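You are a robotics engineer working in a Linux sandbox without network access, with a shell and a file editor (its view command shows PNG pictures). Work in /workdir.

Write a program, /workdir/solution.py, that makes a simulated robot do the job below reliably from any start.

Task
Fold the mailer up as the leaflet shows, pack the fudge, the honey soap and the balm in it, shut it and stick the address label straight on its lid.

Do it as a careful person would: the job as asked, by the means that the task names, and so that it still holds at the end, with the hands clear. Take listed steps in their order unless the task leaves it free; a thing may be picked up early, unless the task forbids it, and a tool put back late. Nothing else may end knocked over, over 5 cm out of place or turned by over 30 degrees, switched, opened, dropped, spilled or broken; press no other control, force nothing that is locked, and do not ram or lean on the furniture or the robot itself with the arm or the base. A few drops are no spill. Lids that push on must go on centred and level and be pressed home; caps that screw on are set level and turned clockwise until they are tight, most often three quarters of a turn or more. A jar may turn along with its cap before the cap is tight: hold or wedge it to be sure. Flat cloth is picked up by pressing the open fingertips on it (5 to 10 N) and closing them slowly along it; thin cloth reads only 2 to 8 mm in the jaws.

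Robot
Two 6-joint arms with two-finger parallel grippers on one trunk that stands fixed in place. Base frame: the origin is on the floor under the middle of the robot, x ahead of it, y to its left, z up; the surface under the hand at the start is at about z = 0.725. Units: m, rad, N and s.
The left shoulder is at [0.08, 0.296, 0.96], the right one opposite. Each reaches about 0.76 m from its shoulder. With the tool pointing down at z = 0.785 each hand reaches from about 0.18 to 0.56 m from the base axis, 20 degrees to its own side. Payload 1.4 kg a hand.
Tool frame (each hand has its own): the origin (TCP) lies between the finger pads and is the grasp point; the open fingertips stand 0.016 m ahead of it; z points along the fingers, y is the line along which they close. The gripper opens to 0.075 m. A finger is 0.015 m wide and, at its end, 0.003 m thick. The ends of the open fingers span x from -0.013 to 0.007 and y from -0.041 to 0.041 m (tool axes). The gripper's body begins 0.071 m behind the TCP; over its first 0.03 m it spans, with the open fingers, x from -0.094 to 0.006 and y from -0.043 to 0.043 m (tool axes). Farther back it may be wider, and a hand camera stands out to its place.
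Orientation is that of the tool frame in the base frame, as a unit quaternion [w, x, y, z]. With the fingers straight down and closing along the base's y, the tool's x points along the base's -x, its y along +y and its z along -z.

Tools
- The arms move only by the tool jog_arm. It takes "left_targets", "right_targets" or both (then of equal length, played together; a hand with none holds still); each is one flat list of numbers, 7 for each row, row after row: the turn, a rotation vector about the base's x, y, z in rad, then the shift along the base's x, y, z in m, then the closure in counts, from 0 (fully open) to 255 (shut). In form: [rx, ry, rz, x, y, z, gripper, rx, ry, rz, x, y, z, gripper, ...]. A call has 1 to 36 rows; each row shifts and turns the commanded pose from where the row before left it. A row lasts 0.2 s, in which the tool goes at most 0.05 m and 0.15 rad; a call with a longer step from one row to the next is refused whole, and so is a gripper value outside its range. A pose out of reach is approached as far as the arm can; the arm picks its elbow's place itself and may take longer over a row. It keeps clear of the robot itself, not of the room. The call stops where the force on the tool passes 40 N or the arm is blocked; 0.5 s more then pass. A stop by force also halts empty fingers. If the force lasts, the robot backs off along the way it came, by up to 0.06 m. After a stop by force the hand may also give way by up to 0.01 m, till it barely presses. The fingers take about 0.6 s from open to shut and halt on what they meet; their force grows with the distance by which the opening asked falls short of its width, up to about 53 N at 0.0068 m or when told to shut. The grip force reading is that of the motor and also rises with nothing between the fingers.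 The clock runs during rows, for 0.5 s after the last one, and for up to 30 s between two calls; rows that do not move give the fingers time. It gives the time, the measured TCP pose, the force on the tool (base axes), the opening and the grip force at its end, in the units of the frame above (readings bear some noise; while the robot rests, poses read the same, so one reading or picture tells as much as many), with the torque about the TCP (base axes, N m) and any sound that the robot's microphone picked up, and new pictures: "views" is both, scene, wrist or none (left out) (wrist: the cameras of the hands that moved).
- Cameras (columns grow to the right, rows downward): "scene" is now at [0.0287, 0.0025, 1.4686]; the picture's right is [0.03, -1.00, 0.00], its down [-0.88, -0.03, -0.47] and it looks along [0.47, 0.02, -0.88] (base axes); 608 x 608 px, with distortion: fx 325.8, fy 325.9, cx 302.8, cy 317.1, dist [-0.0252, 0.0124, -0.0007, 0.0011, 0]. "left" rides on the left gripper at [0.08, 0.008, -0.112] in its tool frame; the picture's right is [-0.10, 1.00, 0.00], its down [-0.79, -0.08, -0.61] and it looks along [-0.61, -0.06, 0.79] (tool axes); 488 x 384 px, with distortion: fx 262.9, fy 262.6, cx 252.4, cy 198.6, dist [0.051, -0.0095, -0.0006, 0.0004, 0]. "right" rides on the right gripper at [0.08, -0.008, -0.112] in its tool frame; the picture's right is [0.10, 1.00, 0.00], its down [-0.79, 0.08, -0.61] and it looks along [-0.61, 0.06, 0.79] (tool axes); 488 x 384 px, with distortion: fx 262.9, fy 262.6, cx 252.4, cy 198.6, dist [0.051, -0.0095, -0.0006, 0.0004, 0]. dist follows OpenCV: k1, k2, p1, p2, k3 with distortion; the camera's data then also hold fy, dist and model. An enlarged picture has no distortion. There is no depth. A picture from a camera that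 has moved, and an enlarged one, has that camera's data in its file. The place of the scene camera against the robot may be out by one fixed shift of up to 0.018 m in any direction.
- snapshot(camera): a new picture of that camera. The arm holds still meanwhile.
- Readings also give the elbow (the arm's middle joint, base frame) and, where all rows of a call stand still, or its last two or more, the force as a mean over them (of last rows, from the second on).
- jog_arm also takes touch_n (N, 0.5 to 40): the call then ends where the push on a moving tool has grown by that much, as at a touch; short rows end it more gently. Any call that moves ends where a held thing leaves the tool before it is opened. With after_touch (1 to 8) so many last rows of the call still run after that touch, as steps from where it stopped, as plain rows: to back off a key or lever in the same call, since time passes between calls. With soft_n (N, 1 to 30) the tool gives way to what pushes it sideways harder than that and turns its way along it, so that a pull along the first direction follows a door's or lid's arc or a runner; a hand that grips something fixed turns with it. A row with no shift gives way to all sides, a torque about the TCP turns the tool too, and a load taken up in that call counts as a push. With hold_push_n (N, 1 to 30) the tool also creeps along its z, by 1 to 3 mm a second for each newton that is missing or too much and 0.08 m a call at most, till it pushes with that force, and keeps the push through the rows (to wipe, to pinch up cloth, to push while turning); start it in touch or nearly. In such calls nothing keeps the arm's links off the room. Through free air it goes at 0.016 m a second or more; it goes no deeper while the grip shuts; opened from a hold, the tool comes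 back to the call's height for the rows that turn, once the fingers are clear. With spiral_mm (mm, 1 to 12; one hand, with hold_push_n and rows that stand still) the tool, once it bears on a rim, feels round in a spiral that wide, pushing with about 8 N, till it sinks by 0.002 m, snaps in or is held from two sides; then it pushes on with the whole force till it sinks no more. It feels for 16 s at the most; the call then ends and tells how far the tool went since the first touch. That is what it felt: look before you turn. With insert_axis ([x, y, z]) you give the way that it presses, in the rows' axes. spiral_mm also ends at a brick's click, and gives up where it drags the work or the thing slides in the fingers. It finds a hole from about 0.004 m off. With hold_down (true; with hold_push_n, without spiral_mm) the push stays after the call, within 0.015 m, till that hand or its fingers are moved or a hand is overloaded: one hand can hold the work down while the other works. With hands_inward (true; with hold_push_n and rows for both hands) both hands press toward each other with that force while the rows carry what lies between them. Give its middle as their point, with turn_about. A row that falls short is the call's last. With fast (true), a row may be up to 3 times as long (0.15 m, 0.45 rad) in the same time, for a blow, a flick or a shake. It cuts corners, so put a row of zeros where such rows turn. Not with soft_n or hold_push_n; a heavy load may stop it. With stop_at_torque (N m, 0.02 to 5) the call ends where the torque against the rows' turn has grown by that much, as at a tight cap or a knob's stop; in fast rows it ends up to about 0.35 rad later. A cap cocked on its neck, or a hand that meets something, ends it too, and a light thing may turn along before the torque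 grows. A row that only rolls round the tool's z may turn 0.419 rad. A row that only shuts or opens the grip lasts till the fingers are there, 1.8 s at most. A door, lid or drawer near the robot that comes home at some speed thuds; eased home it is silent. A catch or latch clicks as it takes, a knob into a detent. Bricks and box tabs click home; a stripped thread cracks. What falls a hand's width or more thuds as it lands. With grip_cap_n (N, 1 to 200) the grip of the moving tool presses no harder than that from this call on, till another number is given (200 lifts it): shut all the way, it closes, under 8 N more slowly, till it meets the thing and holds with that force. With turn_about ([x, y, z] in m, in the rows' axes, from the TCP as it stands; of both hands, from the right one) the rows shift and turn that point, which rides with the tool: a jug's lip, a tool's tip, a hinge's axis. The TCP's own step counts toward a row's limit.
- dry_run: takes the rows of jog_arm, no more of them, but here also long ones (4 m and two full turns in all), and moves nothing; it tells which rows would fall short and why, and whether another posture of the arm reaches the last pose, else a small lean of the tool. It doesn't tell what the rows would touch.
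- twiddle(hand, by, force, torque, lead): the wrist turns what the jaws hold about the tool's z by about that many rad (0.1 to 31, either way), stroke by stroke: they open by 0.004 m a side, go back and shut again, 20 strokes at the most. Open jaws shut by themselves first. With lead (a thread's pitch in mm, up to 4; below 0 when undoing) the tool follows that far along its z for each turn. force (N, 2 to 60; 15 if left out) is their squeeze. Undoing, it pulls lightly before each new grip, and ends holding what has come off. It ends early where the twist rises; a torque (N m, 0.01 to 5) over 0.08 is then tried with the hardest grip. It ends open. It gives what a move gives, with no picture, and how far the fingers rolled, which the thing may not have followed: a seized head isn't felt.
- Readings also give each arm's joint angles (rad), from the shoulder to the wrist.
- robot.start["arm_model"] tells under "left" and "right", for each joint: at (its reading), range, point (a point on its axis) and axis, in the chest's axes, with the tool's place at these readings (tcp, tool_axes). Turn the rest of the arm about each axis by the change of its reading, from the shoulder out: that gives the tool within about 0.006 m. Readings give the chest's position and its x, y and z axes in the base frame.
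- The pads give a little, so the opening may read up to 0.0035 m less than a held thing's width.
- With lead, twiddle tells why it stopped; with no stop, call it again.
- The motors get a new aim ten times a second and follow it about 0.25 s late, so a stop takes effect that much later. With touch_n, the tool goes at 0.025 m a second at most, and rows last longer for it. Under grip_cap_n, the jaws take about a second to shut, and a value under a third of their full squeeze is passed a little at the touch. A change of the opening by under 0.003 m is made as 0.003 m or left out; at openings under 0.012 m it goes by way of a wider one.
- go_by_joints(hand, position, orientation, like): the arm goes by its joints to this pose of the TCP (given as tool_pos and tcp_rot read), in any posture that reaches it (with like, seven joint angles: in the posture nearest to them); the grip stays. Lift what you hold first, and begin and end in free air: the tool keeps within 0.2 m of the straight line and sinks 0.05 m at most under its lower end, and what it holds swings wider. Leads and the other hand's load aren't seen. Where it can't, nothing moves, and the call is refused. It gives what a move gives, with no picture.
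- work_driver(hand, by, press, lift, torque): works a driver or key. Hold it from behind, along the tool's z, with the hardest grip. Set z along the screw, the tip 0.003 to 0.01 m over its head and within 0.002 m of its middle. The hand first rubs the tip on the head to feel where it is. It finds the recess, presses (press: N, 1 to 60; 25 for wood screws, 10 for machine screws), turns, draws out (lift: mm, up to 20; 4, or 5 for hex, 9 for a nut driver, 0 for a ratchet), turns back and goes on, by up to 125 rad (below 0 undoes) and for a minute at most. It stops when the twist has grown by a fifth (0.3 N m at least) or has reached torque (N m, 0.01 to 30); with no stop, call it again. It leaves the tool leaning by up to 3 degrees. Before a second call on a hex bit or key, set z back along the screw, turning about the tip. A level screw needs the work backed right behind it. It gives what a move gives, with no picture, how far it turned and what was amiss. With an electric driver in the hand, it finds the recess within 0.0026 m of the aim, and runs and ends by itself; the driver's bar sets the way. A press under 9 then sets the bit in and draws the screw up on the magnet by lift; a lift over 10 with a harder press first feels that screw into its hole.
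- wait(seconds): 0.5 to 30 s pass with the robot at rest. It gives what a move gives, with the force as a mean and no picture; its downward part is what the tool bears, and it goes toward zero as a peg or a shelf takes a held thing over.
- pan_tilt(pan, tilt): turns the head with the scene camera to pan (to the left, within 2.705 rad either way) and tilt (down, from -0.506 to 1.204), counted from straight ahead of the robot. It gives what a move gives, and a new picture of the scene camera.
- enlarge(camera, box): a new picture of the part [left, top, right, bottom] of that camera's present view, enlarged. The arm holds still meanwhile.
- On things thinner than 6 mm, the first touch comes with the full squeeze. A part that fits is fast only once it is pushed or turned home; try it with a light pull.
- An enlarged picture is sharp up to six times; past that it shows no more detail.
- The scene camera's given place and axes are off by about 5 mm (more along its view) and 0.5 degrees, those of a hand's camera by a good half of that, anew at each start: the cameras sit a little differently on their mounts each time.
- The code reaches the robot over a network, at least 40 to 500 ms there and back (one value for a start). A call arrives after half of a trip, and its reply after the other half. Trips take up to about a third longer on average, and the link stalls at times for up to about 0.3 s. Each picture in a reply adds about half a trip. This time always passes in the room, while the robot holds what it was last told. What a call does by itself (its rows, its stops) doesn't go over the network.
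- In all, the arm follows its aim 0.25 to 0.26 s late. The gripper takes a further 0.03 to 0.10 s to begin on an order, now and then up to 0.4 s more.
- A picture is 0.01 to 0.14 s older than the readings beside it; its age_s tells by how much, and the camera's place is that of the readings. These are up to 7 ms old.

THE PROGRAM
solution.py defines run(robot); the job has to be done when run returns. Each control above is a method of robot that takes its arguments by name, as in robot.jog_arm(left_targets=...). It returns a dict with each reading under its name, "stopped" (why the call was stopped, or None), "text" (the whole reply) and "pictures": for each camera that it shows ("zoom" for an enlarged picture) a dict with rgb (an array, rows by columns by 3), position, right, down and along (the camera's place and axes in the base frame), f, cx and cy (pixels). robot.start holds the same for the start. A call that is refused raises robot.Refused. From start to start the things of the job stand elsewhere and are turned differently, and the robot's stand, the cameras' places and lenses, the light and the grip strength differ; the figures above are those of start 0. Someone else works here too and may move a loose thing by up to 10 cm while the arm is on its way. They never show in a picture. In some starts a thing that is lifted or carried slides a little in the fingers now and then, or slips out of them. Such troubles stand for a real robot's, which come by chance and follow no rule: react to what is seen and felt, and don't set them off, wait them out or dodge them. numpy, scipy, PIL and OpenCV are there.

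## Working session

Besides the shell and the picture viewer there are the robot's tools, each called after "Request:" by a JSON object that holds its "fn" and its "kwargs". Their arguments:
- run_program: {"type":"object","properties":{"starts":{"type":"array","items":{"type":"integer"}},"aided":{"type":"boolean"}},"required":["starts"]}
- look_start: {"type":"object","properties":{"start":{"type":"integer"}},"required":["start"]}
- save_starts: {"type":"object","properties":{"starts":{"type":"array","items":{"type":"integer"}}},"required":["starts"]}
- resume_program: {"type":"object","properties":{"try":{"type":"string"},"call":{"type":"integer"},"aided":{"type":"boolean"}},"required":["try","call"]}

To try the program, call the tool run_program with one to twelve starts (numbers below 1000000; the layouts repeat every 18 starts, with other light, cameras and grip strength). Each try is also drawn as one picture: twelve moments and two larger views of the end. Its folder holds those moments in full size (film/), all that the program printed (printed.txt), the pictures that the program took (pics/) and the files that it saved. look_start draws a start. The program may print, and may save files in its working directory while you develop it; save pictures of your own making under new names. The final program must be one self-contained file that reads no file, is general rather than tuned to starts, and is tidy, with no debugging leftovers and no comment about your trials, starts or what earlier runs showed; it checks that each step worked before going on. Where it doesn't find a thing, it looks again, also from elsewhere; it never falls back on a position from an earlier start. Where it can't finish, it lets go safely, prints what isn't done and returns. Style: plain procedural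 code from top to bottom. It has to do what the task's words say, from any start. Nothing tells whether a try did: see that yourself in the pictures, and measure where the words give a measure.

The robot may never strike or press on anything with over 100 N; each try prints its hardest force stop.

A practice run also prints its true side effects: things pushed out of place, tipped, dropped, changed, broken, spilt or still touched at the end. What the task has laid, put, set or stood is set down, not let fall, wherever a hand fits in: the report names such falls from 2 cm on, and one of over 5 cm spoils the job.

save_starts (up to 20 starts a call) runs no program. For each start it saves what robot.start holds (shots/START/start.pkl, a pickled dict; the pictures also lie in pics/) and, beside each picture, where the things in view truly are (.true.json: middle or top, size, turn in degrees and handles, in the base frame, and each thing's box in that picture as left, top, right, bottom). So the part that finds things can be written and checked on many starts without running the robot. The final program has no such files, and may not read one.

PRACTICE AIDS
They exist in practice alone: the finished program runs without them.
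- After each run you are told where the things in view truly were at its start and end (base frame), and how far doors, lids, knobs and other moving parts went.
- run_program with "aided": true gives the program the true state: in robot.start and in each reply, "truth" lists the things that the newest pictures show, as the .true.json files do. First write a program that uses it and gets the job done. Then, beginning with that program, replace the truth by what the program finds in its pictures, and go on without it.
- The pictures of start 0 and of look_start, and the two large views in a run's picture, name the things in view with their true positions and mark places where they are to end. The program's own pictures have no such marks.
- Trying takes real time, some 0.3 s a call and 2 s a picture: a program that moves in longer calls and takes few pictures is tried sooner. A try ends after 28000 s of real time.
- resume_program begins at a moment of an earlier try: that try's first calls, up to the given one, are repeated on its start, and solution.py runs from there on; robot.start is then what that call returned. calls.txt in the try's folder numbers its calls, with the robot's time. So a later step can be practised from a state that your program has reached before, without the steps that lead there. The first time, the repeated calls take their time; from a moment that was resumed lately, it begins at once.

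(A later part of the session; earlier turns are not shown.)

```bash
cd /workdir; cat src/10_base.py src/20_arm.py src/30_cam.py src/35_model.py
```

```text
"""Fold a roll-end mailer, pack it, shut it and label it.

Poses are 4x4 matrices. Lengths are in millimetres and angles in degrees, except at the robot's interface.
The mailer's frame lies under the middle of its floor: u towards the lid, v to the left, w up.
"""
import re

import cv2
import numpy as np
from scipy.ndimage import map_coordinates

SIDES = ("left", "right")
SIGN = {"left": 1, "right": -1}
OTHER = {"left": "right", "right": "left"}
TABLE = 725.0
TIP = 16.0
OPEN = 75.0
JOINTS = [0, 1, 3, 4, 5, 6]
X, Y, Z = np.eye(3)
S = {}


class Failed(Exception):
    """A step did not work and cannot be made good."""


# ---------------------------------------------------------------- geometry

def vec(*a):
    return np.array(a, float)


def unit(v):
    v = np.asarray(v, float)
    return v / np.linalg.norm(v, axis=-1, keepdims=True)


def rodrigues(w):
    return cv2.Rodrigues(np.asarray(w, float))[0]


def rotvec(R):
    w = 0.5 * vec(R[2, 1] - R[1, 2], R[0, 2] - R[2, 0], R[1, 0] - R[0, 1])
    s, c = np.linalg.norm(w), 0.5 * (R[0, 0] + R[1, 1] + R[2, 2] - 1)
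    if s < 1e-6:
        return w if c > 0 else cv2.Rodrigues(np.ascontiguousarray(R[:3, :3]))[0].ravel()
    return w * np.arctan2(s, c) / s


def pose(R=None, p=(0, 0, 0)):
    T = np.eye(4)
    if R is not None:
        T[:3, :3] = R[:3, :3]
    T[:3, 3] = p
    return T


def shift(*p):
    return pose(None, p if len(p) == 3 else p[0])


def turn(axis, degrees, about=(0, 0, 0)):
    R = rodrigues(unit(axis) * np.radians(degrees))
    return pose(R, about - R @ np.asarray(about, float))


def twist(x):
    return pose(rodrigues(x[:3]), x[3:6])


def inv(T):
    return pose(T[:3, :3].T, -T[:3, :3].T @ T[:3, 3])


def apply(T, points):
    return np.asarray(points, float) @ T[:3, :3].T + T[:3, 3]


def squared_up(R):
    u, _, vt = np.linalg.svd(np.asarray(R, float))
    return u @ vt


def blend(A, B, s):
    R = rodrigues(s * rotvec(B[:3, :3] @ A[:3, :3].T)) @ A[:3, :3]
    return pose(R, A[:3, 3] + s * (B[:3, 3] - A[:3, 3]))


def gap(A, B):
    """Distance (mm) and angle (degrees) between two poses."""
    return np.linalg.norm(A[:3, 3] - B[:3, 3]), np.degrees(np.linalg.norm(rotvec(A[:3, :3] @ B[:3, :3].T)))


def heading(T):
    return np.degrees(np.arctan2(T[1, 0], T[0, 0]))


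def wrap(degrees, period=360.0):
    return (degrees + period / 2) % period - period / 2


def hand(p, yaw=0.0, pitch=0.0, roll=0.0):
    """Pose of the fingertips at p. With no angles they point down and the hand's camera is on the -x side.

    yaw turns the hand about the vertical, pitch swings the tips away from the camera's side,
    roll swings them to the hand's left.
    """
    down = pose(np.diag([-1.0, 1.0, -1.0]))
    return shift(p) @ turn(Z, yaw) @ turn(Y, -pitch) @ turn(X, roll) @ down


def gauss_newton(residuals, x, steps, rounds=6):
    """Least squares with numeric derivatives; returns the solution and its normal matrix."""
    x = np.array(x, float)
    for _ in range(rounds):
        r = residuals(x)
        J = np.stack([(residuals(x + d) - r) / s for d, s in zip(np.diag(steps), steps)], 1)
        x -= np.linalg.solve(J.T @ J, J.T @ r)
    return x, J.T @ J


# ---------------------------------------------------------------- arms

def read_arm(start, side):
    """Kinematic model of an arm. Its tool point is the middle of the fingertips."""
    m = start["arm_model"][side]
    chest = 1e3 * np.array(start["chest position"])
    tcp = pose(squared_up(np.array(m["tool_axes"]).T), 1e3 * np.array(m["tcp"]) + chest)
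    arm = {"at": np.array(m["at"])[JOINTS], "range": np.array(m["range"])[JOINTS],
           "point": 1e3 * np.array(m["point"])[JOINTS] + chest, "axis": unit(np.array(m["axis"])[JOINTS]),
           "tip": tcp @ shift(0, 0, TIP), "error": np.zeros(18), "views": [], "width": OPEN}
    arm["eye"] = inv(arm["tip"]) @ given_camera(start["pictures"][side])
    arm["aim"] = np.array(start[side + "_joint angles"])[JOINTS]
    arm["sent"] = read_tcp(start, side)
    return arm


def read_tcp(reply, side):
    w, *v = reply[side + "_tcp_rot"]
    n = np.linalg.norm(v)
    return pose(rodrigues(np.array(v) / n * 2 * np.arctan2(n, w)), 1e3 * np.array(reply[side + "_tool_pos"]))


def chain(arm, q):
    """Fingertip pose, joint points and joint axes of the nominal arm."""
    R, t, points, axes = np.eye(3), np.zeros(3), [], []
    for point, axis, angle in zip(arm["point"], arm["axis"], q - arm["at"]):
        points.append(R @ point + t)
        axes.append(R @ axis)
        R = R @ rodrigues(axis * angle)
        t = points[-1] - R @ point
    return pose(R, t) @ arm["tip"], np.array(points), np.array(axes)


def mount(arm, error):
    return shift(arm["point"][0]) @ twist(error[6:12]) @ shift(-arm["point"][0])


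def true_tip(arm, q, error=None):
    error = arm["error"] if error is None else error
    return mount(arm, error) @ chain(arm, q + error[:6])[0]


def true_eye(arm, q, error=None):
    error = arm["error"] if error is None else error
    return true_tip(arm, q, error) @ arm["eye"] @ twist(error[12:])


def solve(arm, T, q=None):
    """Joint readings that truly bring the fingertips to T, and how far (mm) they fall short."""
    offset = arm["error"][:6]
    goal = inv(mount(arm, arm["error"])) @ T
    q = np.array(arm["aim"] if q is None else q)
    low, high = arm["range"].T + [[0.02], [-0.02]]
    for _ in range(40):
        now, points, axes = chain(arm, q + offset)
        e = np.r_[goal[:3, 3] - now[:3, 3], 150 * rotvec(goal[:3, :3] @ now[:3, :3].T)]
        if np.linalg.norm(e) < 0.02:
            break
        J = np.vstack([np.cross(axes, now[:3, 3] - points).T, 150 * axes.T])
        step = J.T @ np.linalg.solve(J @ J.T + 25 * np.eye(6), e)
        q = np.clip(q + step * min(1, 0.4 / np.abs(step).max()), low, high)
    return q, np.linalg.norm(e)


def joints(side):
    return np.array(S["reply"][side + "_joint angles"])[JOINTS]


def tip(side):
    """Where the fingertips truly are."""
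    return true_tip(S[side], joints(side))


def aim(side):
    """Where the fingertips were last told to be."""
    return true_tip(S[side], S[side]["aim"])


def opening(side):
    return 1e3 * S["reply"][side + "_gripper_width"]


def force(side):
    return np.array(S["reply"][side + "_contact_force"])


def posture(side, T):
    """Joint readings for a pose, in the arm's usual posture; None where it is out of reach."""
    q, short = solve(S[side], T, S[side]["at"])
    return q if short < 0.5 else None


def waypoints(side, path, speed):
    """Cuts a path into rows of (joint readings, opening).

    Its items are poses (reached in a straight line), joint readings, openings, or pairs of a place and an opening.
    """
    arm = S[side]
    T, width, q, rows = aim(side), arm["width"], arm["aim"], []
    for item in path:
        place, goal_width = item if isinstance(item, tuple) else (T, item) if np.isscalar(item) else (item, width)
        by_joints, start = place.ndim == 1, q
        goal = true_tip(arm, place) if by_joints else place
        far, angle = gap(T, goal)
        if by_joints:
            passed = [true_tip(arm, start + s * (place - start)) for s in np.linspace(0, 1, 9)]
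            far, angle = 8 * np.max([gap(A, B) for A, B in zip(passed, passed[1:])], 0)
        count = max(1, int(np.ceil(max(far / (0.2 * speed), angle / min(8.0, 0.2 * speed), abs(goal_width - width) / 25) - 1e-3)))
        for s in np.arange(1, count + 1) / count:
            q, short = (start + s * (place - start), 0) if by_joints else solve(arm, blend(T, goal, s), q)
            if short > 8:
                raise Failed(f"the {side} hand cannot reach {np.round(goal[:3, 3])}")
            rows.append((q, width + (goal_width - width) * s))
        T, width = goal, goal_width
    return rows


def move(paths, speed=150.0, settle=0, views=None, **options):
    """Plays a path for one hand or both ({side: path}); the shorter one is stretched to end with the other."""
    plans = {side: waypoints(side, path, speed) for side, path in paths.items()}
    count = max(len(rows) for rows in plans.values())
    for side, rows in plans.items():
        knots = np.array([np.r_[S[side]["aim"], S[side]["width"]]] + [np.r_[q, width] for q, width in rows])
        at = np.r_[np.arange(1, count + 1) * len(rows) / count, [len(rows)] * settle]
        plans[side] = np.stack([np.interp(at, np.arange(len(knots)), column) for column in knots.T], 1)
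    total = count + settle
    size = int(np.ceil(total / np.ceil(total / 36)))
    for first in range(0, total, size):
        call, sent = dict(options), {}
        for side, rows in plans.items():
            call[side + "_targets"], sent[side] = targets(side, rows[first:first + size])
        if views and first + size >= total:
            call["views"] = views
        S["reply"] = S["robot"].jog_arm(**call)
        if S["reply"]["stopped"] or any("out of reach" in key for key in S["reply"]):
            for side in plans:
                take_stock(side, sent[side])
            break
    return S["reply"]


def targets(side, rows):
    """The robot's relative rows for these joint readings and openings, and the commanded poses they pass."""
    arm, flat = S[side], []
    sent = [arm["sent"]]
    for row in rows:
        T = chain(arm, row[:6])[0] @ shift(0, 0, -TIP)
        w, d = rotvec(T[:3, :3] @ arm["sent"][:3, :3].T), (T[:3, 3] - arm["sent"][:3, 3]) / 1e3
        w, d = w * min(1, 0.149 / (np.linalg.norm(w) + 1e-9)), d * min(1, 0.0498 / (np.linalg.norm(d) + 1e-9))
        arm["sent"] = pose(rodrigues(w) @ arm["sent"][:3, :3], arm["sent"][:3, 3] + 1e3 * d)
        arm["aim"], arm["width"] = row[:6], row[6]
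        flat += [*map(float, w), *map(float, d), float(np.clip(255 * (1 - row[6] / OPEN), 0, 255))]
        sent.append(arm["sent"])
    return flat, sent


def take_stock(side, sent):
    """After a stop the robot's command lies on the last row's line, as far along as the hand got, or at the hand."""
    arm, why = S[side], S["reply"]["stopped"] or ""
    T = chain(arm, joints(side))[0] @ shift(0, 0, -TIP)
    row = re.search(r"row (\d+)", why)
    if row and "row's line" in why:
        A, B = sent[int(row[1]) - 1:][:2]
        d = B[:3, 3] - A[:3, 3]
        T = blend(A, B, (T[:3, 3] - A[:3, 3]) @ d / (d @ d) if d @ d > 0.01 else 0)
    arm["sent"] = T
    arm["aim"] = solve(dict(arm, error=np.zeros(18)), T @ shift(0, 0, TIP), joints(side))[0]


def go(side, *path, **options):
    return move({side: path}, **options)


def travel(side, goal, width=None, **options):
    """Goes through free air by the joints."""
    q = posture(side, goal)
    if q is None:
        raise Failed(f"the {side} hand cannot reach {np.round(goal[:3, 3])}")
    return go(side, (q, S[side]["width"] if width is None else width), speed=220, **options)


# ---------------------------------------------------------------- cameras

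def given_camera(picture):
    axes = np.stack([picture["right"], picture["down"], picture["along"]], 1)
    return pose(squared_up(axes), 1e3 * np.array(picture["position"]))


def view_of(picture, camera):
    """A picture with its lens, the best known pose of its camera and a measure of yellowness."""
    rgb = picture["rgb"][..., :3].astype(np.float32)
    view = {"rgb": rgb, "camera": camera, "f": vec(picture["f"], picture.get("fy") or picture["f"]),
            "centre": vec(picture["cx"], picture["cy"]), "dist": picture.get("dist"),
            "yellow": (np.minimum(rgb[..., 0], rgb[..., 1]) - rgb[..., 2]) / (rgb.sum(-1) + 20)}
    if camera == "scene":
        view["pose"] = S["scene"] @ given_camera(picture)
    else:
        view["joints"] = joints(camera)
        view["pose"] = true_eye(S[camera], view["joints"])
    return view


def snapshot(camera):
    return view_of(S["robot"].snapshot(camera=camera)["pictures"][camera], camera)


def close_up(points, margin=10.0):
    """An enlarged scene picture that holds these points."""
    spots = project(S["overview"], points)
    middle, half = (spots.max(0) + spots.min(0)) / 2, max(51, (spots.max(0) - spots.min(0)).max() / 2 + margin)
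    size = S["overview"]["rgb"].shape[0]
    half = min(half, size / 2 - 1)
    middle = np.clip(middle, half, size - 1 - half)
    box = [int(v) for v in (*(middle - half), *(middle + half))]
    return view_of(S["robot"].enlarge(camera="scene", box=box)["pictures"]["zoom"], "scene")


def project(view, points, camera_pose=None):
    c = apply(inv(view["pose"] if camera_pose is None else camera_pose), points)
    depth = np.maximum(c[..., 2], 1.0)
    x, y = c[..., 0] / depth, c[..., 1] / depth
    if view["dist"] is not None:
        k1, k2, p1, p2, k3 = view["dist"]
        r2 = np.minimum(x * x + y * y, 3.0)
        k = 1 + r2 * (k1 + r2 * (k2 + r2 * k3))
        x, y = x * k + 2 * p1 * x * y + p2 * (r2 + 2 * x * x), y * k + p1 * (r2 + 2 * y * y) + 2 * p2 * x * y
    return np.stack([x, y], -1) * view["f"] + view["centre"]


def sample(image, spots, order=1):
    return map_coordinates(image, [spots[..., 1], spots[..., 0]], order=order, mode="constant")


def from_above(view, image, frame, xs, ys):
    """The image as it lies on the x-y plane of a frame: rows go with xs, columns with ys."""
    x, y = np.meshgrid(xs, ys, indexing="ij")
    spots = project(view, apply(frame, np.stack([x, y, 0 * x], -1))).astype(np.float32)
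    return cv2.remap(image, spots[..., 0], spots[..., 1], cv2.INTER_LINEAR)


def unhidden(view):
    """1 where the picture shows the room, 0 at its rim and behind the shut fingers of its own hand."""
    mask = np.zeros(view["rgb"].shape[:2], np.uint8)
    mask[3:-3, 3:-3] = 1
    if view["camera"] != "scene":
        own = [(235, 148), (210, 200), (165, 250), (160, 275), (90, 285), (90, 384), (445, 384), (445, 285),
               (345, 270), (335, 240), (290, 195), (270, 148)]
        cv2.fillPoly(mask, [np.array(own)], 0)
    return mask


# ---------------------------------------------------------------- the mailer's panels and creases

CARD = 3.0
HALF_PANELS = {  # parent, crease's axis, a point on it, outline of the left half or left panel on the flat blank
    "floor": (None, Y, (0, 0), [(-56.5, 0), (-56.5, 93.4), (56.5, 93.4), (56.5, 0)]),
    "front": ("floor", Y, (-56.5, 0), [(-108.2, 0), (-111.3, 7.4), (-118.7, 10.5), (-118.7, 90.3), (-56.5, 90.3), (-56.5, 0)]),
    "back": ("floor", -Y, (56.5, 0), [(56.5, 0), (56.5, 90.3), (119.06, 90.3), (119.06, 0)]),
    "lid": ("back", -Y, (119.06, 0), [(119.06, 0), (119.06, 83.6), (228.6, 83.6), (228.6, 0)]),
    "tuck": ("lid", -Y, (228.6, 0), [(228.6, 0), (228.6, 77.6), (266, 77.6), (275, 75.2), (282.8, 68), (286, 60), (286, 0)]),
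    "front ear": ("front", X, (0, 89.85), [(-116.9, 89.85), (-115, 117.8), (-101.8, 142.3), (-63.6, 142.3), (-59.8, 138.6), (-59.8, 89.85)]),
    "back ear": ("back", X, (0, 89.85), [(59.8, 89.85), (59.8, 138.6), (63.6, 142.3), (101.8, 142.3), (115, 117.8), (116.9, 89.85)]),
    "wing": ("lid", X, (0, 82.1), [(122, 82.1), (126.6, 99.2), (133.8, 109.6), (143.9, 119), (156, 127.8), (169.2, 136.3),
                                   (203.8, 136.3), (223.2, 82.1)]),
    "outer": ("floor", X, (0, 93.4), [(-57.9, 93.4), (-57.9, 156.3), (57.9, 156.3), (57.9, 93.4)]),
    "top": ("outer", X, (0, 156.3), [(-53.8, 156.3), (-53.8, 163.1), (53.8, 163.1), (53.8, 156.3)]),
    "inner": ("top", X, (0, 163.1), [(-53.6, 163.1), (-50.9, 224), (50.9, 224), (53.6, 163.1)]),
}


def build_panels():
    panels = {}
    for name, (parent, axis, (u, v), half) in HALF_PANELS.items():
        half = np.array(half, float)
        if v == 0:
            panels[name] = (parent, axis, vec(u, 0, CARD / 2), np.vstack([half, half[-2:0:-1] * [1, -1]]))
        for side in SIDES if v else ():
            above = parent if parent in panels else f"{side} {parent}"
            panels[f"{side} {name}"] = (above, SIGN[side] * axis, vec(0, SIGN[side] * v, CARD / 2), (half * [1, SIGN[side]])[::SIGN[side]])
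    return panels


PANELS = build_panels()


def panel_pose(name, angles):
    """Carries points of a panel from the flat blank to their place in the mailer's frame."""
    parent, axis, point, _ = PANELS[name]
    return np.eye(4) if parent is None else panel_pose(parent, angles) @ turn(axis, angles.get(name, 0.0), point)
```

```bash
cd /workdir; cat src/45_track.py src/50_start.py src/60_fold.py dev/devtools.py dev/build.py dev/x4.py dev/x3.py
```

```text
# ---------------------------------------------------------------- following the mailer as it is folded

def rim_samples(outline, spacing=5.0):
    """Points along a panel's outline on both faces, with the outline's direction at each."""
    points, tangents = [], []
    for a, b in zip(outline, np.roll(outline, -1, 0)):
        count = int(np.linalg.norm(b - a) / spacing)
        for k in range(count):
            points += [(*(a + (b - a) * (k + 0.5) / count), w) for w in (0.0, CARD)]
            tangents += [(*unit(b - a), 0.0)] * 2
    return np.array(points), np.array(tangents)


RIMS = {name: rim_samples(panel[3]) for name, panel in PANELS.items()}


def corners(name, box, angles):
    outline = PANELS[name][3]
    return apply(box @ panel_pose(name, angles), [(*p, w) for w in (0.0, CARD) for p in outline])


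def silhouette(view, box, angles):
    mask = np.zeros(view["yellow"].shape, np.uint8)
    for name in PANELS:
        hull = cv2.convexHull(np.clip(project(view, corners(name, box, angles)), -4000, 4000).astype(np.float32))
        cv2.fillConvexPoly(mask, np.round(hull * 16).astype(np.int32), 1, shift=4)
    return mask


def placed_rims(box, angles):
    poses = {name: box @ panel_pose(name, angles) for name in PANELS}
    points = np.vstack([apply(poses[name], RIMS[name][0]) for name in PANELS])
    tangents = np.vstack([RIMS[name][1] @ poses[name][:3, :3].T for name in PANELS])
    middles = np.vstack([[apply(poses[name], RIMS[name][0].mean(0))] * len(RIMS[name][0]) for name in PANELS])
    return points, tangents, unit(points - middles)


def fit_mailer(view, box, angles, loose, reaches=(30, 20, 12, 8, 5, 3, 3)):
    """The pose, and the crease angles named in loose (with their spreads), that match the card's silhouette.

    Also gives the share of the silhouette that was found where it should be.
    """
    names = list(loose)
    spread = np.r_[20, 20, 8, [loose[name] for name in names]]

    def state(x):
        return box @ shift(x[0], x[1], 0) @ turn(Z, x[2]), {**angles, **{n: angles.get(n, 0.0) + d for n, d in zip(names, x[3:])}}

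    x = np.zeros(len(spread))
    for reach in reaches:
        points, tangents, outward = placed_rims(*state(x))
        spots, across, found = find_edges(view, points, outward, tangents, reach)
        model = project(view, points)
        rim = (sample(silhouette(view, *state(x)), model + 2.0 * across, 0) == 0) & (sample(unhidden(view), model, 0) == 1)
        found &= rim

        def miss(x):
            return ((project(view, placed_rims(*state(x))[0][found]) - spots[found]) * across[found]).sum(1)

        for _ in range(2):
            scale = max(0.7, (reach - 2) / 4)
            weight = 0.4 / scale / np.sqrt(1 + (miss(x) / scale) ** 2)
            x, _ = gauss_newton(lambda x: np.r_[weight * miss(x), x / spread], x, np.full(len(x), 0.01), 1)
    return (*state(x), (np.abs(miss(x)) < 1.5).sum() / max(1, rim.sum()))


def look_at_mailer(**loose):
    """Updates the mailer's pose and creases from the scene camera."""
    view = close_up(np.vstack([corners(name, S["box"], S["angles"]) for name in PANELS]), 12)
    spreads = {name: 8.0 for name, angle in S["angles"].items() if angle}
    S["box"], S["angles"], share = fit_mailer(view, S["box"], S["angles"], {**spreads, **loose})
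    return share


def park_pose(side):
    return hand((300, SIGN[side] * 480, 980), yaw=SIGN[side] * 20)


def park(*sides):
    move({side: [posture(side, park_pose(side))] for side in sides}, speed=220)


def begin(robot):
    S.clear()
    S.update(robot=robot, reply=robot.start, scene=np.eye(4))
    for side in SIDES:
        S[side] = read_arm(robot.start, side)
    move({side: [(park_pose(side), 0.0)] for side in SIDES}, speed=220)
    S["overview"] = snapshot("scene")
    blank = search_blank(S["overview"])
    if blank is None:
        raise Failed("the flat mailer was not found")
    view = close_up(apply(blank, edge_points(RIM)[0]), 15)
    T, H = locate_camera(view, blank, (20, 12, 8, 5, 3, 3))
    S["scene"] = T @ inv(view["pose"])
    S["overview"]["pose"] = T
    S["box"], S["angles"] = blank, {}


def calibration_poses(side):
    arm, sign = S[side], SIGN[side]
    wanted = [(0, 0, 0), (-60, 0, 0), (-110, 0, 0), (-90, 0, 35), (-40, -30, 0), (0, 0, -45), (0, 30, 0),
              (0, 0, 40), (50, 0, -35), (70, 0, 0), (40, -25, 0), (0, 15, -20)]
    poses, q = [], arm["aim"]
    for yaw, pitch, roll in wanted:
        for far in (260, 300, 220, 340):
            T = hand((0, 0, 0), sign * yaw, pitch, sign * roll)
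            eye = T @ arm["eye"]
            look = eye[:3, :3] @ unit((0, -0.25, 1))
            T = shift(apply(S["box"], (20, sign * 30, 0)) - far * look - eye[:3, 3]) @ T
            if T[2, 3] > TABLE + 100 and solve(arm, T, arm["at"])[1] < 0.1:
                poses.append(T)
                break
    return poses


def calibrate(side):
    arm = S[side]
    for T in calibration_poses(side):
        reply = go(side, T, speed=220, settle=1, views="wrist")
        view = view_of(reply["pictures"][side], side)
        found = locate_camera(view, S["box"])
        if found:
            arm["views"].append((view["joints"], *found))
            sizes = fit_arm(side)
    print(side, len(arm["views"]), np.round(sizes, 1), np.round(np.degrees(arm["error"][:9]), 2), np.round(arm["error"][9:12], 1), np.round(arm["error"][15:], 1))
    park(side)


# ---------------------------------------------------------------- ways of handling card

def rest_angle(greatest):
    """Where a crease comes back to after it has been held at this angle."""
    return 0.626 * greatest - 4.0


def finger_at(T, finger, width):
    """The hand's pose that brings the inner tip of one finger (+1 on the tool's y side, else -1) to T."""
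    return T @ shift(0, -finger * width / 2, 0)


def pause(seconds):
    S["reply"] = S["robot"].wait(seconds=seconds)


def steer(side, goal, axes=(1, 1, 1), rounds=2, most=25.0, **options):
    """Leads the soft arm on until its fingertips are truly at the goal along these axes."""
    for _ in range(rounds):
        miss = (goal[:3, 3] - tip(side)[:3, 3]) * axes
        if np.linalg.norm(miss) < 0.7:
            break
        go(side, shift(miss * min(1, most / np.linalg.norm(miss))) @ aim(side), speed=50, **options)


def on(name, local, **angles):
    """The place of something given on the flat blank, when it moves with this panel."""
    return S["box"] @ panel_pose(name, {**S["angles"], **angles}) @ local


def grip(u, v, towards, camera):
    """A pinch on the flat blank: fingertips at (u, v), the wrist in the direction towards (degrees from u),
    and the hand's camera to the left (+1) or right (-1) of that direction."""
    back = vec(np.cos(np.radians(towards)), np.sin(np.radians(towards)), 0)
    x = camera * np.cross(Z, back)
    return pose(np.stack([x, np.cross(-back, x), -back], 1), (u, v, CARD / 2))


def bear_down(side, spot, load):
    """From just above a spot, sets the fingertips on it and presses with about this force."""
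    steer(side, shift(0, 0, 5) @ spot)
    free = force(side)[2]
    go(side, shift(0, 0, -5 - load / 6) @ aim(side), speed=40, settle=2)
    for _ in range(3):
        missing = load - (force(side)[2] - free)
        rep(side, f"bear {free:.1f}")
        if abs(missing) < 0.2 * load:
            break
        go(side, shift(0, 0, -np.clip(missing / 4, -2, 3)) @ aim(side), speed=40, settle=2)


def ease_off(*sides, rise=60):
    """Lets the arms' springs relax and lifts the hands."""
    move({side: [shift(0, 0, aim(side)[2, 3] - tip(side)[2, 3]) @ tip(side), shift(0, 0, 8) @ tip(side)] for side in sides}, speed=40)
    move({side: [shift(0, 0, rise) @ aim(side)] for side in sides}, speed=200)


def drag(goal, spots):
    """Slides the mailer over the table under the fingertips of both hands."""
    move({side: [(posture(side, S["box"] @ shift(0, 0, 90) @ spots[side]), 0.0)] for side in SIDES}, speed=220)
    move({side: [S["box"] @ shift(0, 0, 5) @ spots[side]] for side in SIDES}, speed=150, settle=1)
    for side in SIDES:
        bear_down(side, S["box"] @ spots[side], 9)
    carry = goal @ inv(S["box"])
    ends = {side: carry @ tip(side) for side in SIDES}
    move({side: [shift(ends[side][:3, 3] - tip(side)[:3, 3]) @ aim(side)] for side in SIDES}, speed=60, settle=1)
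    for _ in range(2):
        move({side: [shift((ends[side][:3, 3] - tip(side)[:3, 3]) * (1, 1, 0)) @ aim(side)] for side in SIDES}, speed=60, settle=1)
    for side in SIDES: rep(side, "dragged")
    ease_off(*SIDES)
    S["box"] = blend(S["box"], goal, 0.85)


def prise(side, heel, yaw, finger, span, stroke, squeeze=9.0, load=20.0):
    """One stroke that raises a panel: a fingertip stands at heel, the other closes on the edge and the hand rolls over."""
    foot = S["box"] @ hand((*heel, CARD), yaw)
    axis = np.cross(finger * foot[:3, 1], Z)
    foot = turn(axis, -1.5, foot[:3, 3]) @ foot
    spot = finger_at(foot, -finger, OPEN)
    go(side, (shift(0, 0, 45) @ spot, OPEN), shift(0, 0, 5) @ spot, speed=150, settle=1, grip_cap_n=200)
    bear_down(side, spot, load)
    foot = shift(aim(side)[:3, 3] - spot[:3, 3]) @ foot
    go(side, (finger_at(foot, -finger, span), span - 25), grip_cap_n=squeeze, settle=3); w0 = opening(side)
    rolled = [turn(axis, a, foot[:3, 3]) @ foot for a in np.linspace(0, stroke, int(stroke / 6) + 2)]
    go(side, *[finger_at(T, -finger, span) for T in rolled], speed=100); print("   w", w0, opening(side), S["reply"][side + "_gripper_force"], force(side), end=""); truth()
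    pause(3); print("   w", opening(side), end=""); truth("held")
    go(side, (finger_at(rolled[-1], -finger, OPEN), OPEN), grip_cap_n=200, speed=40)
    go(side, shift(0, 0, 15) @ aim(side), speed=60)
    go(side, shift(0, 0, 60) @ spot, speed=120)


# ---------------------------------------------------------------- DEV ONLY
import pickle, base64, zlib
np.set_printoptions(precision=1, suppress=True, linewidth=220)
class Counting:
    def __init__(self, robot, n): self.r, self.n, self.start, self.Refused, self.truth = robot, n, robot.start, robot.Refused, {}
    def __getattr__(self, name):
        def f(**kw):
            self.n += 1
            out = getattr(self.r, name)(**kw)
            if out.get("truth"): self.truth.update({t["name"]: t for t in out["truth"]}); self.fresh = {t["name"]: t for t in out["truth"]}
            if out.get("stopped"): print("   [stop]", self.n, str(out["stopped"])[:150])
            for k, v in out.items():
                if "out of reach" in k: print("   [SHORT]", self.n, k[:5], v[:150])
            if name == "jog_arm":
                for k, v in out.items():
                    if "sound" in k or "heard" in k or "micro" in k: print("   [sound]", self.n, k, v)
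            return out
        return f
def mark(name):
    st = {k: v for k, v in S.items() if k != "robot"}
    st["reply"] = {k: v for k, v in st["reply"].items() if k != "pictures"}
    st["overview"] = dict(st["overview"], rgb=np.zeros((608, 608, 0)), yellow=None)
    pickle.dump((S["robot"].n, st), open(f"state_{name}.pkl", "wb"))
    print("MARK", name, "call", S["robot"].n, "t", S["reply"]["t"])
def restore(robot):
    n, st = pickle.loads(zlib.decompress(base64.b64decode(STATE)))
    S.clear(); S.update(st); S["robot"] = Counting(robot, n)
SHORT = {"front wall": "F", "back wall": "B", "lid": "L", "tuck flap": "T", "front ear": "fe", "back ear": "be", "outer wall": "o", "wall top": "t", "inner wall": "i", "lid wing": "w"}
def truth(tag="", look=True):
    if look:
        close_up(apply(S["box"], [(-130, -200, 0), (-130, 200, 0), (200, 200, 150), (200, -200, 150)]))
    out = []
    for n, t in sorted(getattr(S["robot"], "fresh", {}).items()):
        if "now" in t:
            n = n[7:]; pre = ""
            for sd in SIDES:
                if n.startswith(sd): pre = sd[0].upper(); n = n[len(sd) + 1:]
            if abs(t["now"]) > 0.6: out.append(f"{pre}{SHORT.get(n, n)}={t['now']:.0f}")
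        elif n == "mailer": out.insert(0, f"box{[round(1e3 * c) for c in t['centre']]},{t['yaw']:.0f},{t['tilt']}")
    print("T", S["robot"].n, tag, " ".join(out))
def rep(side, tag=""):
    B = inv(S["box"])
    print(" ", S["robot"].n, tag, side, "tip", (B @ tip(side))[:3, 3], "aim", (B @ aim(side))[:3, 3], "F", B[:3, :3] @ force(side), "w", round(opening(side), 1))

def show(tag=""):
    B = S["box"]
    print("  SEEN", tag, B[:2, 3], round(heading(B), 1), {k: round(v) for k, v in S["angles"].items() if abs(v) > 0.5})
def overlay(name, view=None):
    view = view or close_up(np.vstack([corners(n, S["box"], S["angles"]) for n in PANELS]), 12)
    im = view["rgb"].astype(np.uint8).copy()
    for n in PANELS:
        c = project(view, corners(n, S["box"], S["angles"])); k = len(c) // 2
        cv2.polylines(im, [np.round(c[k:] * 16).astype(np.int32)], True, (255, 0, 0), 1, cv2.LINE_AA, 4)
    cv2.imwrite(name + ".png", im[..., ::-1])
def photo(name, camera=None):
    v = snapshot(camera) if camera else close_up(apply(S["box"], [(-130, -170, 0), (-130, 170, 0), (120, 170, 150), (120, -170, 150)]))
    cv2.imwrite(name + ".png", v["rgb"].astype(np.uint8)[..., ::-1])
#!/usr/bin/env python3
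"""build.py EXPERIMENT [RUN MARK]  -> solution.py"""
import sys,glob,pickle,zlib,base64
src=''.join(open(f).read() for f in sorted(glob.glob('/workdir/src/*.py')))
if sys.argv[1]=='final': open('/workdir/solution.py','w').write(src);sys.exit()
src+=open('/workdir/dev/devtools.py').read()
if len(sys.argv)>2:
    d=glob.glob(f'/workdir/runs/{sys.argv[2]}*')[0]
    b=open(f'{d}/state_{sys.argv[3]}.pkl','rb').read()
    src+='STATE=%r\n'%base64.b64encode(zlib.compress(b));print('resume',d.split('/')[-1],'call',pickle.loads(b)[0])
src+=open(f'/workdir/dev/{sys.argv[1]}.py').read()
compile(src,'s','exec')
open('/workdir/solution.py','w').write(src)
def ang(name):
    close_up(apply(S["box"], [(-130, -200, 0), (-130, 200, 0), (200, 200, 150), (200, -200, 150)]))
    return S["robot"].fresh.get("mailer " + name, {}).get("now")
def trial(side, name, heel, yaw, finger, span, squeeze=6, load=22, steps=(6, 13, 21, 30, 40, 50), bite=1.5):
    foot = S["box"] @ hand((*heel, CARD), yaw)
    axis = np.cross(finger * foot[:3, 1], Z)
    foot = turn(axis, -3, foot[:3, 3]) @ foot
    wide = span + 5
    spot = finger_at(foot, -finger, wide)
    travel(side, shift(0, 0, 70) @ spot, wide, grip_cap_n=200)
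    go(side, shift(0, 0, 5) @ spot, speed=150, settle=1)
    bear_down(side, spot, load)
    foot = shift(aim(side)[:3, 3] - spot[:3, 3]) @ foot
    log = []
    def st(t): log.append(f"{t}:w{opening(side):.1f} g{S['reply'][side + '_gripper_force']:.0f} F{force(side)[2]:.0f} a{ang(name)}")
    go(side, (finger_at(foot, -finger, span), span - 25), grip_cap_n=squeeze, settle=4); st("c")
    w = opening(side)
    S[side]["width"] = w - bite
    a0 = 0
    for a in steps:
        foot = shift(0, 0, -np.clip((load - force(side)[2]) / 4, -2, 3)) @ foot
        T = turn(axis, a, foot[:3, 3]) @ foot
        go(side, *[finger_at(turn(axis, b, foot[:3, 3]) @ foot, -finger, w) for b in np.linspace(a0, a, 3)[1:]], speed=100, grip_cap_n=200); st(a); a0 = a
    pause(4); st("h")
    go(side, (finger_at(T, -finger, OPEN), OPEN), speed=40)
    go(side, shift(0, 0, 15) @ aim(side), speed=60)
    go(side, shift(0, 0, 70) @ spot, speed=120); print(name, span, " | ".join(log), "free", ang(name))
def run(robot):
    restore(robot)
    global rep
    rep = lambda *a: None
    for s in SIDES:
        trial(s, f"{s} inner wall", (0, SIGN[s] * 161), 0, SIGN[s], 63)
        trial(s, f"{s} back ear", (83, SIGN[s] * 87), 0, SIGN[s], 55.3, steps=(6, 13, 21, 30))
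        if s == "right": trial(s, "front wall", (-54, -35), 90, 1, 64.7)
        park(s)
        look_at_mailer(**{f"{s} inner": 20, f"{s} back ear": 20, "front": 10}); show()
    mark("sides")
def run(robot):
    robot = Counting(robot, 0)
    begin(robot)
    for s in SIDES: calibrate(s)
    show(); truth(); mark("cal")
    goal = shift(335, 10, TABLE) @ turn(Z, 8)
    for _ in range(2):
        drag(goal, {s: hand((30, SIGN[s] * 125, CARD), 0) for s in SIDES})
        park(*SIDES)
        print(look_at_mailer()); show(); truth()
    mark("dragged")
    s = "left"
    travel(s, S["box"] @ hand((0, 190, 100), 0), OPEN)
    for stroke in (24, 40):
        th = S["angles"].get("left inner", 0)
        prise(s, (0, 158), 0, 1, 5 + 61 * np.cos(np.radians(th)), stroke)
        go(s, shift(0, 120, 60) @ aim(s))
        print(look_at_mailer(**{"left inner": 20})); show(); truth("free")
    mark("side")
```

View /workdir/start0/pics/000_scene.png

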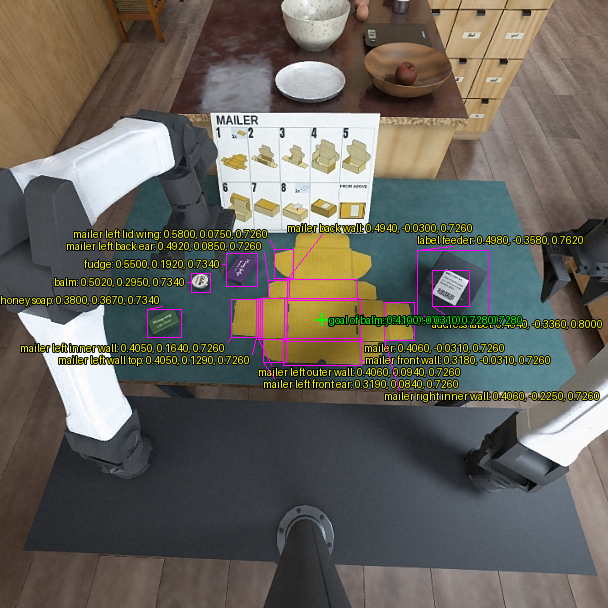

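```bash
cd /workdir; ls pics runs; cat dev/off.py dev/o1.py dev/m.py; cat runs/027_start0/solution.py | tail -45 | cut -c1-250; cat shots/0/pics/*scene*.true.json | head -c 5000
```

```text
pics:
blank.png
leaf.png
m.png
ov0.png
ov1.png
rect.png

runs:
002_start0
003_start0
004_start0
004_start18
005_start0
006_start0
007_start0
008_start0
009_start0
010_start0
011_start0
012_start0
013_start0
014_start0
015_start0
016_start0
017_start0
018_start0
019_start0
020_start0
021_start0
022_start0
023_start0
024_start0
025_start0
026_start0
027_start0
028_start0
"""offline: exec this to get the source, arms of start 0 and clearance checks"""
import sys,pickle,json,glob
exec(''.join(open(f).read() for f in sorted(glob.glob('/workdir/src/*.py'))))
np.set_printoptions(precision=1, suppress=True, linewidth=220)
_st=pickle.load(open('/workdir/shots/0/start.pkl','rb'))
for _s in SIDES: S[_s]=read_arm(_st,_s)
def line(a,b,r,step=8):
    a,b=vec(*a),vec(*b);n=int(np.linalg.norm(b-a)/step)+2
    return [(*(a+(b-a)*t),r) for t in np.linspace(0,1,n)]
def hand_balls(w):
    out={}
    for nm,sg in(('fA',-1),('fB',1)):
        P=[]
        for h in list(range(1,30,4))+list(range(30,75,6)):
            t=np.interp(h,[0,15,28,42,58,68],[3,5,8,13,19,24]);xb=np.interp(h,[0,20,40,60,70],[-4,-24,-42,-62,-95])
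            for y in(1,t-1): P+=line((6,sg*(w/2+y),-h),(xb+1,sg*(w/2+y),-h),1,6)
        out[nm]=np.array(P)
    hw=max(43,w/2+24);P=[]
    for y in np.linspace(-43+12,43-12,6):P+=line((-88,y,-88),(-6,y,-88),12)
    for sg in(-1,1):P+=line((-93,sg*(hw-7),-78),(-1,sg*(hw-7),-78),7)
    out['plate']=np.array(P)
    out['motor']=np.array(line((-44,0,-110),(-44,0,-185),31)+line((-82,0,-105),(-82,0,-115),15))
    out['cam']=np.array(line((-15,0,-137),(85,0,-137),5)+[(85,0,-137,16)])
    return out
def balls(side,q,w):
    T,pts,ax=chain(S[side],q)
    out={k:np.c_[apply(T,v[:,:3]),v[:,3]] for k,v in hand_balls(w).items()}
    c=apply(T,(-44,0,-183));o=-ax[4]
    out['wrist']=np.array(line(c+30*o,c+62*o,35)+line(c+45*o,pts[3],38))
    out['fore']=np.array(line(pts[3],pts[2],40,15));out['upper']=np.array(line(pts[2],pts[1],42,15))
    return out
def poly_dist(P,poly):
    a=poly;b=np.roll(poly,-1,0);d=b-a
    t=np.clip(((P[:,None]-a)*d).sum(2)/((d*d).sum(1)+1e-9),0,1)
    dist=np.linalg.norm(P[:,None]-(a+t[...,None]*d),axis=2).min(1)
    cross=((a[:,1]>P[:,None,1])!=(b[:,1]>P[:,None,1]))&(P[:,None,0]<a[:,0]+(P[:,None,1]-a[:,1])*d[:,0]/(d[:,1]+1e-9))
    return np.where(cross.sum(1)%2==1,0,dist)
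def report(side,T,w,box,angles,skip=(),other=None,margin=6,q0=None):
    q,e=solve(S[side],T,S[side]['at'] if q0 is None else q0)
    lo,hi=S[side]['range'].T;m=np.degrees(np.minimum(q-lo,hi-q))
    msg=[f'UNREACH {e:.0f}'] if e>1 else []
    msg.append(f'j{m.argmin()+1}:{m.min():.0f}')
    B=balls(side,q,w)
    for k,v in B.items():
        z=(v[:,2]-v[:,3]).min()-TABLE
        if z<margin and k[0]!='f' or z<-1: msg.append(f'{k}-table {z:.0f}')
        if k!='upper':
            d=(np.hypot(np.maximum(v[:,0]-165,0),np.maximum(np.abs(v[:,2]-892)-12,0))-v[:,3]).min()
            if d<15: msg.append(f'{k}-robot {d:.0f}')
        for nm in PANELS if angles is not None else ():
            if k in('fA','fB') and nm in skip: continue
            L=apply(inv(box@panel_pose(nm,angles)),v[:,:3])
            d=(np.hypot(poly_dist(L[:,:2],PANELS[nm][3]),np.maximum(np.abs(L[:,2]-1.5)-1.5,0))-v[:,3]).min()
            if d<(margin if k not in('fA','fB') else 1): msg.append(f'{k}-{nm} {d:.0f}')
    if other is not None:
        os_=OTHER[side];qo,_=solve(S[os_],other[0],S[os_]['at']);O=balls(os_,qo,other[1]);best=(1e9,)
        for k,v in B.items():
            for k2,v2 in O.items():
                best=min(best,((np.linalg.norm(v[:,None,:3]-v2[None,:,:3],axis=2)-v[:,None,3]-v2[None,:,3]).min(),k,k2))
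        msg.append(f'other {best[0]:.0f} {best[1]}/{best[2]}')
    return ', '.join(msg),q
exec(open('/workdir/dev/off.py').read())
def side_angles(eps,set_=30):
    d=(eps-set_)/3
    return {'left outer':d,'left top':set_/2+d,'left inner':set_/2+d}
for bx,by,yaw in [(280,0,0),(330,0,0),(330,70,0),(380,0,0)]:
  for lam,u in [(25,-28)]:
    box=shift(bx,by,TABLE)@turn(Z,yaw)
    G=grip(u,196,90+lam,1)
    print('box',bx,by,yaw,'lam',lam)
    q=None
    for beta,eps in [(0,45),(20,40),(45,30),(70,15),(90,0),(110,-12),(130,-25),(142,-30)]:
        ang={**side_angles(eps,max(0,min(30,eps))),'back':beta}
        B=box@inv(panel_pose('back',ang))
        T=B@panel_pose('left inner',ang)@G
        other=(box@hand((100,-55,3),90,10),0) if beta<=80 else (B@hand((-45,-20,0),0,0)@np.eye(4),0)
        if beta>80: other=(shift(apply(B,(-45,-20,0)))@hand((0,0,0),30,25),0)
        m,q=report('left',T,3,B,ang,skip=['left inner'],other=other,q0=q)
        print('  beta',beta,m,np.degrees(q).round(),'| R:',report('right',*other,B,ang,skip=['back','floor'])[0])
#!/usr/bin/env python3
"""montage: m.py out cols size run pics..."""
import sys,glob
from PIL import Image,ImageDraw
cols=int(sys.argv[1]);size=int(sys.argv[2]);fs=[]
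last=sorted(glob.glob('/workdir/runs/*'))[-1]
for a in sys.argv[3:]:
    if a.startswith('r='): last=glob.glob('/workdir/runs/'+a[2:]+'*')[0];continue
    fs+=sorted(glob.glob(a if '/' in a else last+'/pics/'+a+'.png') or glob.glob(last+'/'+a+'.png'))
rows=(len(fs)+cols-1)//cols
ims=[Image.open(f).convert('RGB') for f in fs]
h=max(int(size*i.height/i.width) for i in ims)
W=Image.new('RGB',(cols*size,rows*h))
for i,(f,im) in enumerate(zip(fs,ims)):
    im=im.resize((size,int(size*im.height/im.width)),Image.LANCZOS);ImageDraw.Draw(im).text((3,3),f.split('/')[-1],fill=(255,0,255))
    W.paste(im,((i%cols)*size,(i//cols)*h))
W.save('/workdir/pics/m.png');print(len(fs),W.size)
    print("  SEEN", tag, B[:2, 3], round(heading(B), 1), {k: round(v) for k, v in S["angles"].items() if abs(v) > 0.5})
def overlay(name, view=None):
    view = view or close_up(np.vstack([corners(n, S["box"], S["angles"]) for n in PANELS]), 12)
    im = view["rgb"].astype(np.uint8).copy()
    for n in PANELS:
        c = project(view, corners(n, S["box"], S["angles"])); k = len(c) // 2
        cv2.polylines(im, [np.round(c[k:] * 16).astype(np.int32)], True, (255, 0, 0), 1, cv2.LINE_AA, 4)
    cv2.imwrite(name + ".png", im[..., ::-1])
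def photo(name, camera=None):
    v = snapshot(camera) if camera else close_up(apply(S["box"], [(-130, -170, 0), (-130, 170, 0), (120, 170, 150), (120, -170, 150)]))
    cv2.imwrite(name + ".png", v["rgb"].astype(np.uint8)[..., ::-1])
STATE=b'eJzFfAk8VN3/vz3ti1DayNMq+57qnIsaJQoVLZbBaMi+E9IipWkRqVQoSouICknuRUWR7CnJljXZWrX5z9w7R/U8PY++v1ev139evdyZe973/f58PudzPufce2YKFjgmuoKHfOljgZHzWYLuDFdHv0jO2xEeni6urgzbSEOWgCfD1zPSbDc/D4/nYklFRVU51VGODDtPS08XF0dLVxePxZKbFeSU1FUWSSrIqWiocw6aGpqa5l
def ang(side):
    close_up(apply(S["box"], [(-130, -200, 0), (-130, 200, 0), (200, 200, 150), (200, -200, 150)]))
    return [S["robot"].fresh.get(f"mailer {side} " + name, {}).get("now") for name in ("outer wall", "wall top", "inner wall")]
def trial(side, heel, yaw, finger, span, squeeze, load, steps, auto):
    foot = S["box"] @ hand((*heel, CARD), yaw)
    axis = np.cross(finger * foot[:3, 1], Z)
    foot = turn(axis, -3, foot[:3, 3]) @ foot
    spot = finger_at(foot, -finger, OPEN)
    go(side, (shift(0, 0, 25) @ spot, OPEN), shift(0, 0, 5) @ spot, speed=150, settle=1, grip_cap_n=200)
    bear_down(side, spot, 14)
    foot = shift(aim(side)[:3, 3] - spot[:3, 3]) @ foot
    def st(t):
        B = inv(S["box"]) @ tip(side); w = opening(side)
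        print("   ", t, "A", apply(B, (0, -finger * w / 2, 0)), "B", apply(B, (0, finger * w / 2, 0)), f"w {w:.1f} gf", S["reply"][side + "_gripper_force"], "F", force(side), "M", S["reply"][side + "_torque"], "ang", ang(side))
    go(side, (finger_at(foot, -finger, span), span - 25), grip_cap_n=squeeze, settle=5); st("closed")
    a0 = 0
    for a in steps:
        if not auto: foot = shift(0, 0, -np.clip((load - force(side)[2]) / 4, -2, 3)) @ foot
        T = turn(axis, a, foot[:3, 3]) @ foot
        go(side, *[finger_at(turn(axis, b, foot[:3, 3]) @ foot, -finger, span) for b in np.linspace(a0, a, 3)[1:]], speed=100, **({"hold_push_n": auto, "hold_down": True} if auto else {})); st(a); a0 = a
        if opening(side) < span - 12: break
    if auto: print(S["reply"]["text"][:300])
    pause(4); st("held")
    go(side, (finger_at(T, -finger, OPEN), OPEN), grip_cap_n=200, speed=40)
    go(side, shift(0, 0, 15) @ aim(side), speed=60)
    go(side, shift(0, 0, 60) @ spot, speed=120, settle=1); print("free", ang(side)); rep(side)
def run(robot):
    restore(robot)
    for s, cap, auto in (("left", 6, 0), ("right", 6, 16)):
        travel(s, S["box"] @ hand((0, SIGN[s] * 190, 100), 0), OPEN)
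        trial(s, (0, SIGN[s] * 162), 0, SIGN[s], 63, cap, 24, (6, 13, 21, 30, 40, 50), auto)
        park(s)
    mark("sides")
{"time_s": 0.0, "things": [{"name": "mailer", "centre": [0.406, -0.031, 0.726], "size": [0.186, 0.113, 0.003], "yaw": -90.0, "tilt": 0, "foot_top_z": [0.725, 0.728], "box": [284, 298, 360, 341]}, {"name": "fudge", "centre": [0.55, 0.192, 0.734], "size": [0.09, 0.048, 0.018], "yaw": 158.0, "tilt": 0, "foot_top_z": [0.725, 0.743], "box": [226, 253, 257, 286]}, {"name": "mailer inside", "top": [0.41, -0.031, 0.728], "size": [0.142, 0.086], "yaw": -90.0}, {"name": "honey soap", "centre": [0.38, 0.367, 0.734], "size": [0.07, 0.045, 0.018], "yaw": -55.0, "tilt": 0, "foot_top_z": [0.725, 0.743], "box": [147, 309, 181, 337]}, {"name": "balm", "centre": [0.502, 0.295, 0.734], "size": [0.049, 0.049, 0.018], "yaw": 175.0, "tilt": 0, "foot_top_z": [0.725, 0.743], "box": [191, 273, 210, 292]}, {"name": "address label", "centre": [0.464, -0.336, 0.8], "size": [0.06, 0.085, 0.0], "yaw": -123.0, "tilt": 0, "foot_top_z": [0.799, 0.801], "box": [432, 270, 469, 306]}, {"name": "mailer left inner wall", "centre": [0.405, 0.164, 0.726], "handles": [[0.405, 0.187, 0.726]], "moves": "turns", "axis": [1.0, 0.0, 0.0], "pivot": [0.405, 0.133, 0.726], "now": 0.0, "shut_open": [90.0, 0.0], "box": [231, 299, 260, 337]}, {"name": "mailer left wall top", "centre": [0.405, 0.129, 0.726], "moves": "turns", "axis": [1.0, 0.0, 0.0], "pivot": [0.405, 0.126, 0.726], "now": 0.0, "shut_open": [90.0, 0.0], "box": [256, 299, 262, 337]}, {"name": "mailer left outer wall", "centre": [0.406, 0.094, 0.726], "moves": "turns", "axis": [1.0, 0.0, 0.0], "pivot": [0.406, 0.063, 0.726], "now": -0.0, "shut_open": [90.0, 0.0], "box": [258, 298, 287, 339]}, {"name": "label feeder", "centre": [0.498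, -0.358, 0.762], "size": [0.12, 0.118, 0.075], "yaw": -123.0, "tilt": 0, "foot_top_z": [0.725, 0.8], "box": [417, 250, 488, 316]}, {"name": "mailer left front ear", "centre": [0.319, 0.084, 0.726], "handles": [[0.323, 0.104, 0.726]], "moves": "turns", "axis": [1.0, 0.0, 0.0], "pivot": [0.317, 0.059, 0.726], "now": -0.0, "shut_open": [90.0, 0.0], "box": [263, 339, 286, 362]}, {"name": "mailer left back ear", "centre": [0.492, 0.085, 0.726], "handles": [[0.488, 0.104, 0.726]], "moves": "turns", "axis": [1.0, 0.0, 0.0], "pivot": [0.494, 0.06, 0.726], "now": 0.0, "shut_open": [90.0, 0.0], "box": [268, 280, 289, 298]}, {"name": "mailer left lid wing", "centre": [0.58, 0.075, 0.726], "handles": [[0.592, 0.098, 0.726]], "moves": "turns", "axis": [1.0, 0.0, 0.0], "pivot": [0.578, 0.052, 0.726], "now": 0.0, "shut_open": [90.0, 0.0], "box": [274, 249, 293, 278]}, {"name": "mailer front wall", "centre": [0.318, -0.031, 0.726], "moves": "turns", "axis": [0.0, 1.0, 0.0], "pivot": [0.349, -0.031, 0.726], "now": 0.0, "shut_open": [90.0, 0.0], "box": [283, 338, 361, 365]}, {"name": "mailer right inner wall", "centre": [0.406, -0.225, 0.726], "handles": [[0.406, -0.248, 0.726]], "moves": "turns", "axis": [-1.0, 0.0, 0.0], "pivot": [0.406, -0.194, 0.726], "now": 0.0, "shut_open": [90.0, 0.0], "box": [384, 302, 414, 340]}, {"name": "mailer back wall", "centre": [0.494, -0.03, 0.726], "moves": "turns", "axis": [0.0, -1.0, 0.0], "pivot": [0.462, -0.03, 0.726], "now": -0.0, "shut_open": [90.0, 0.0], "box": [287, 279, 357, 300]}]}
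```

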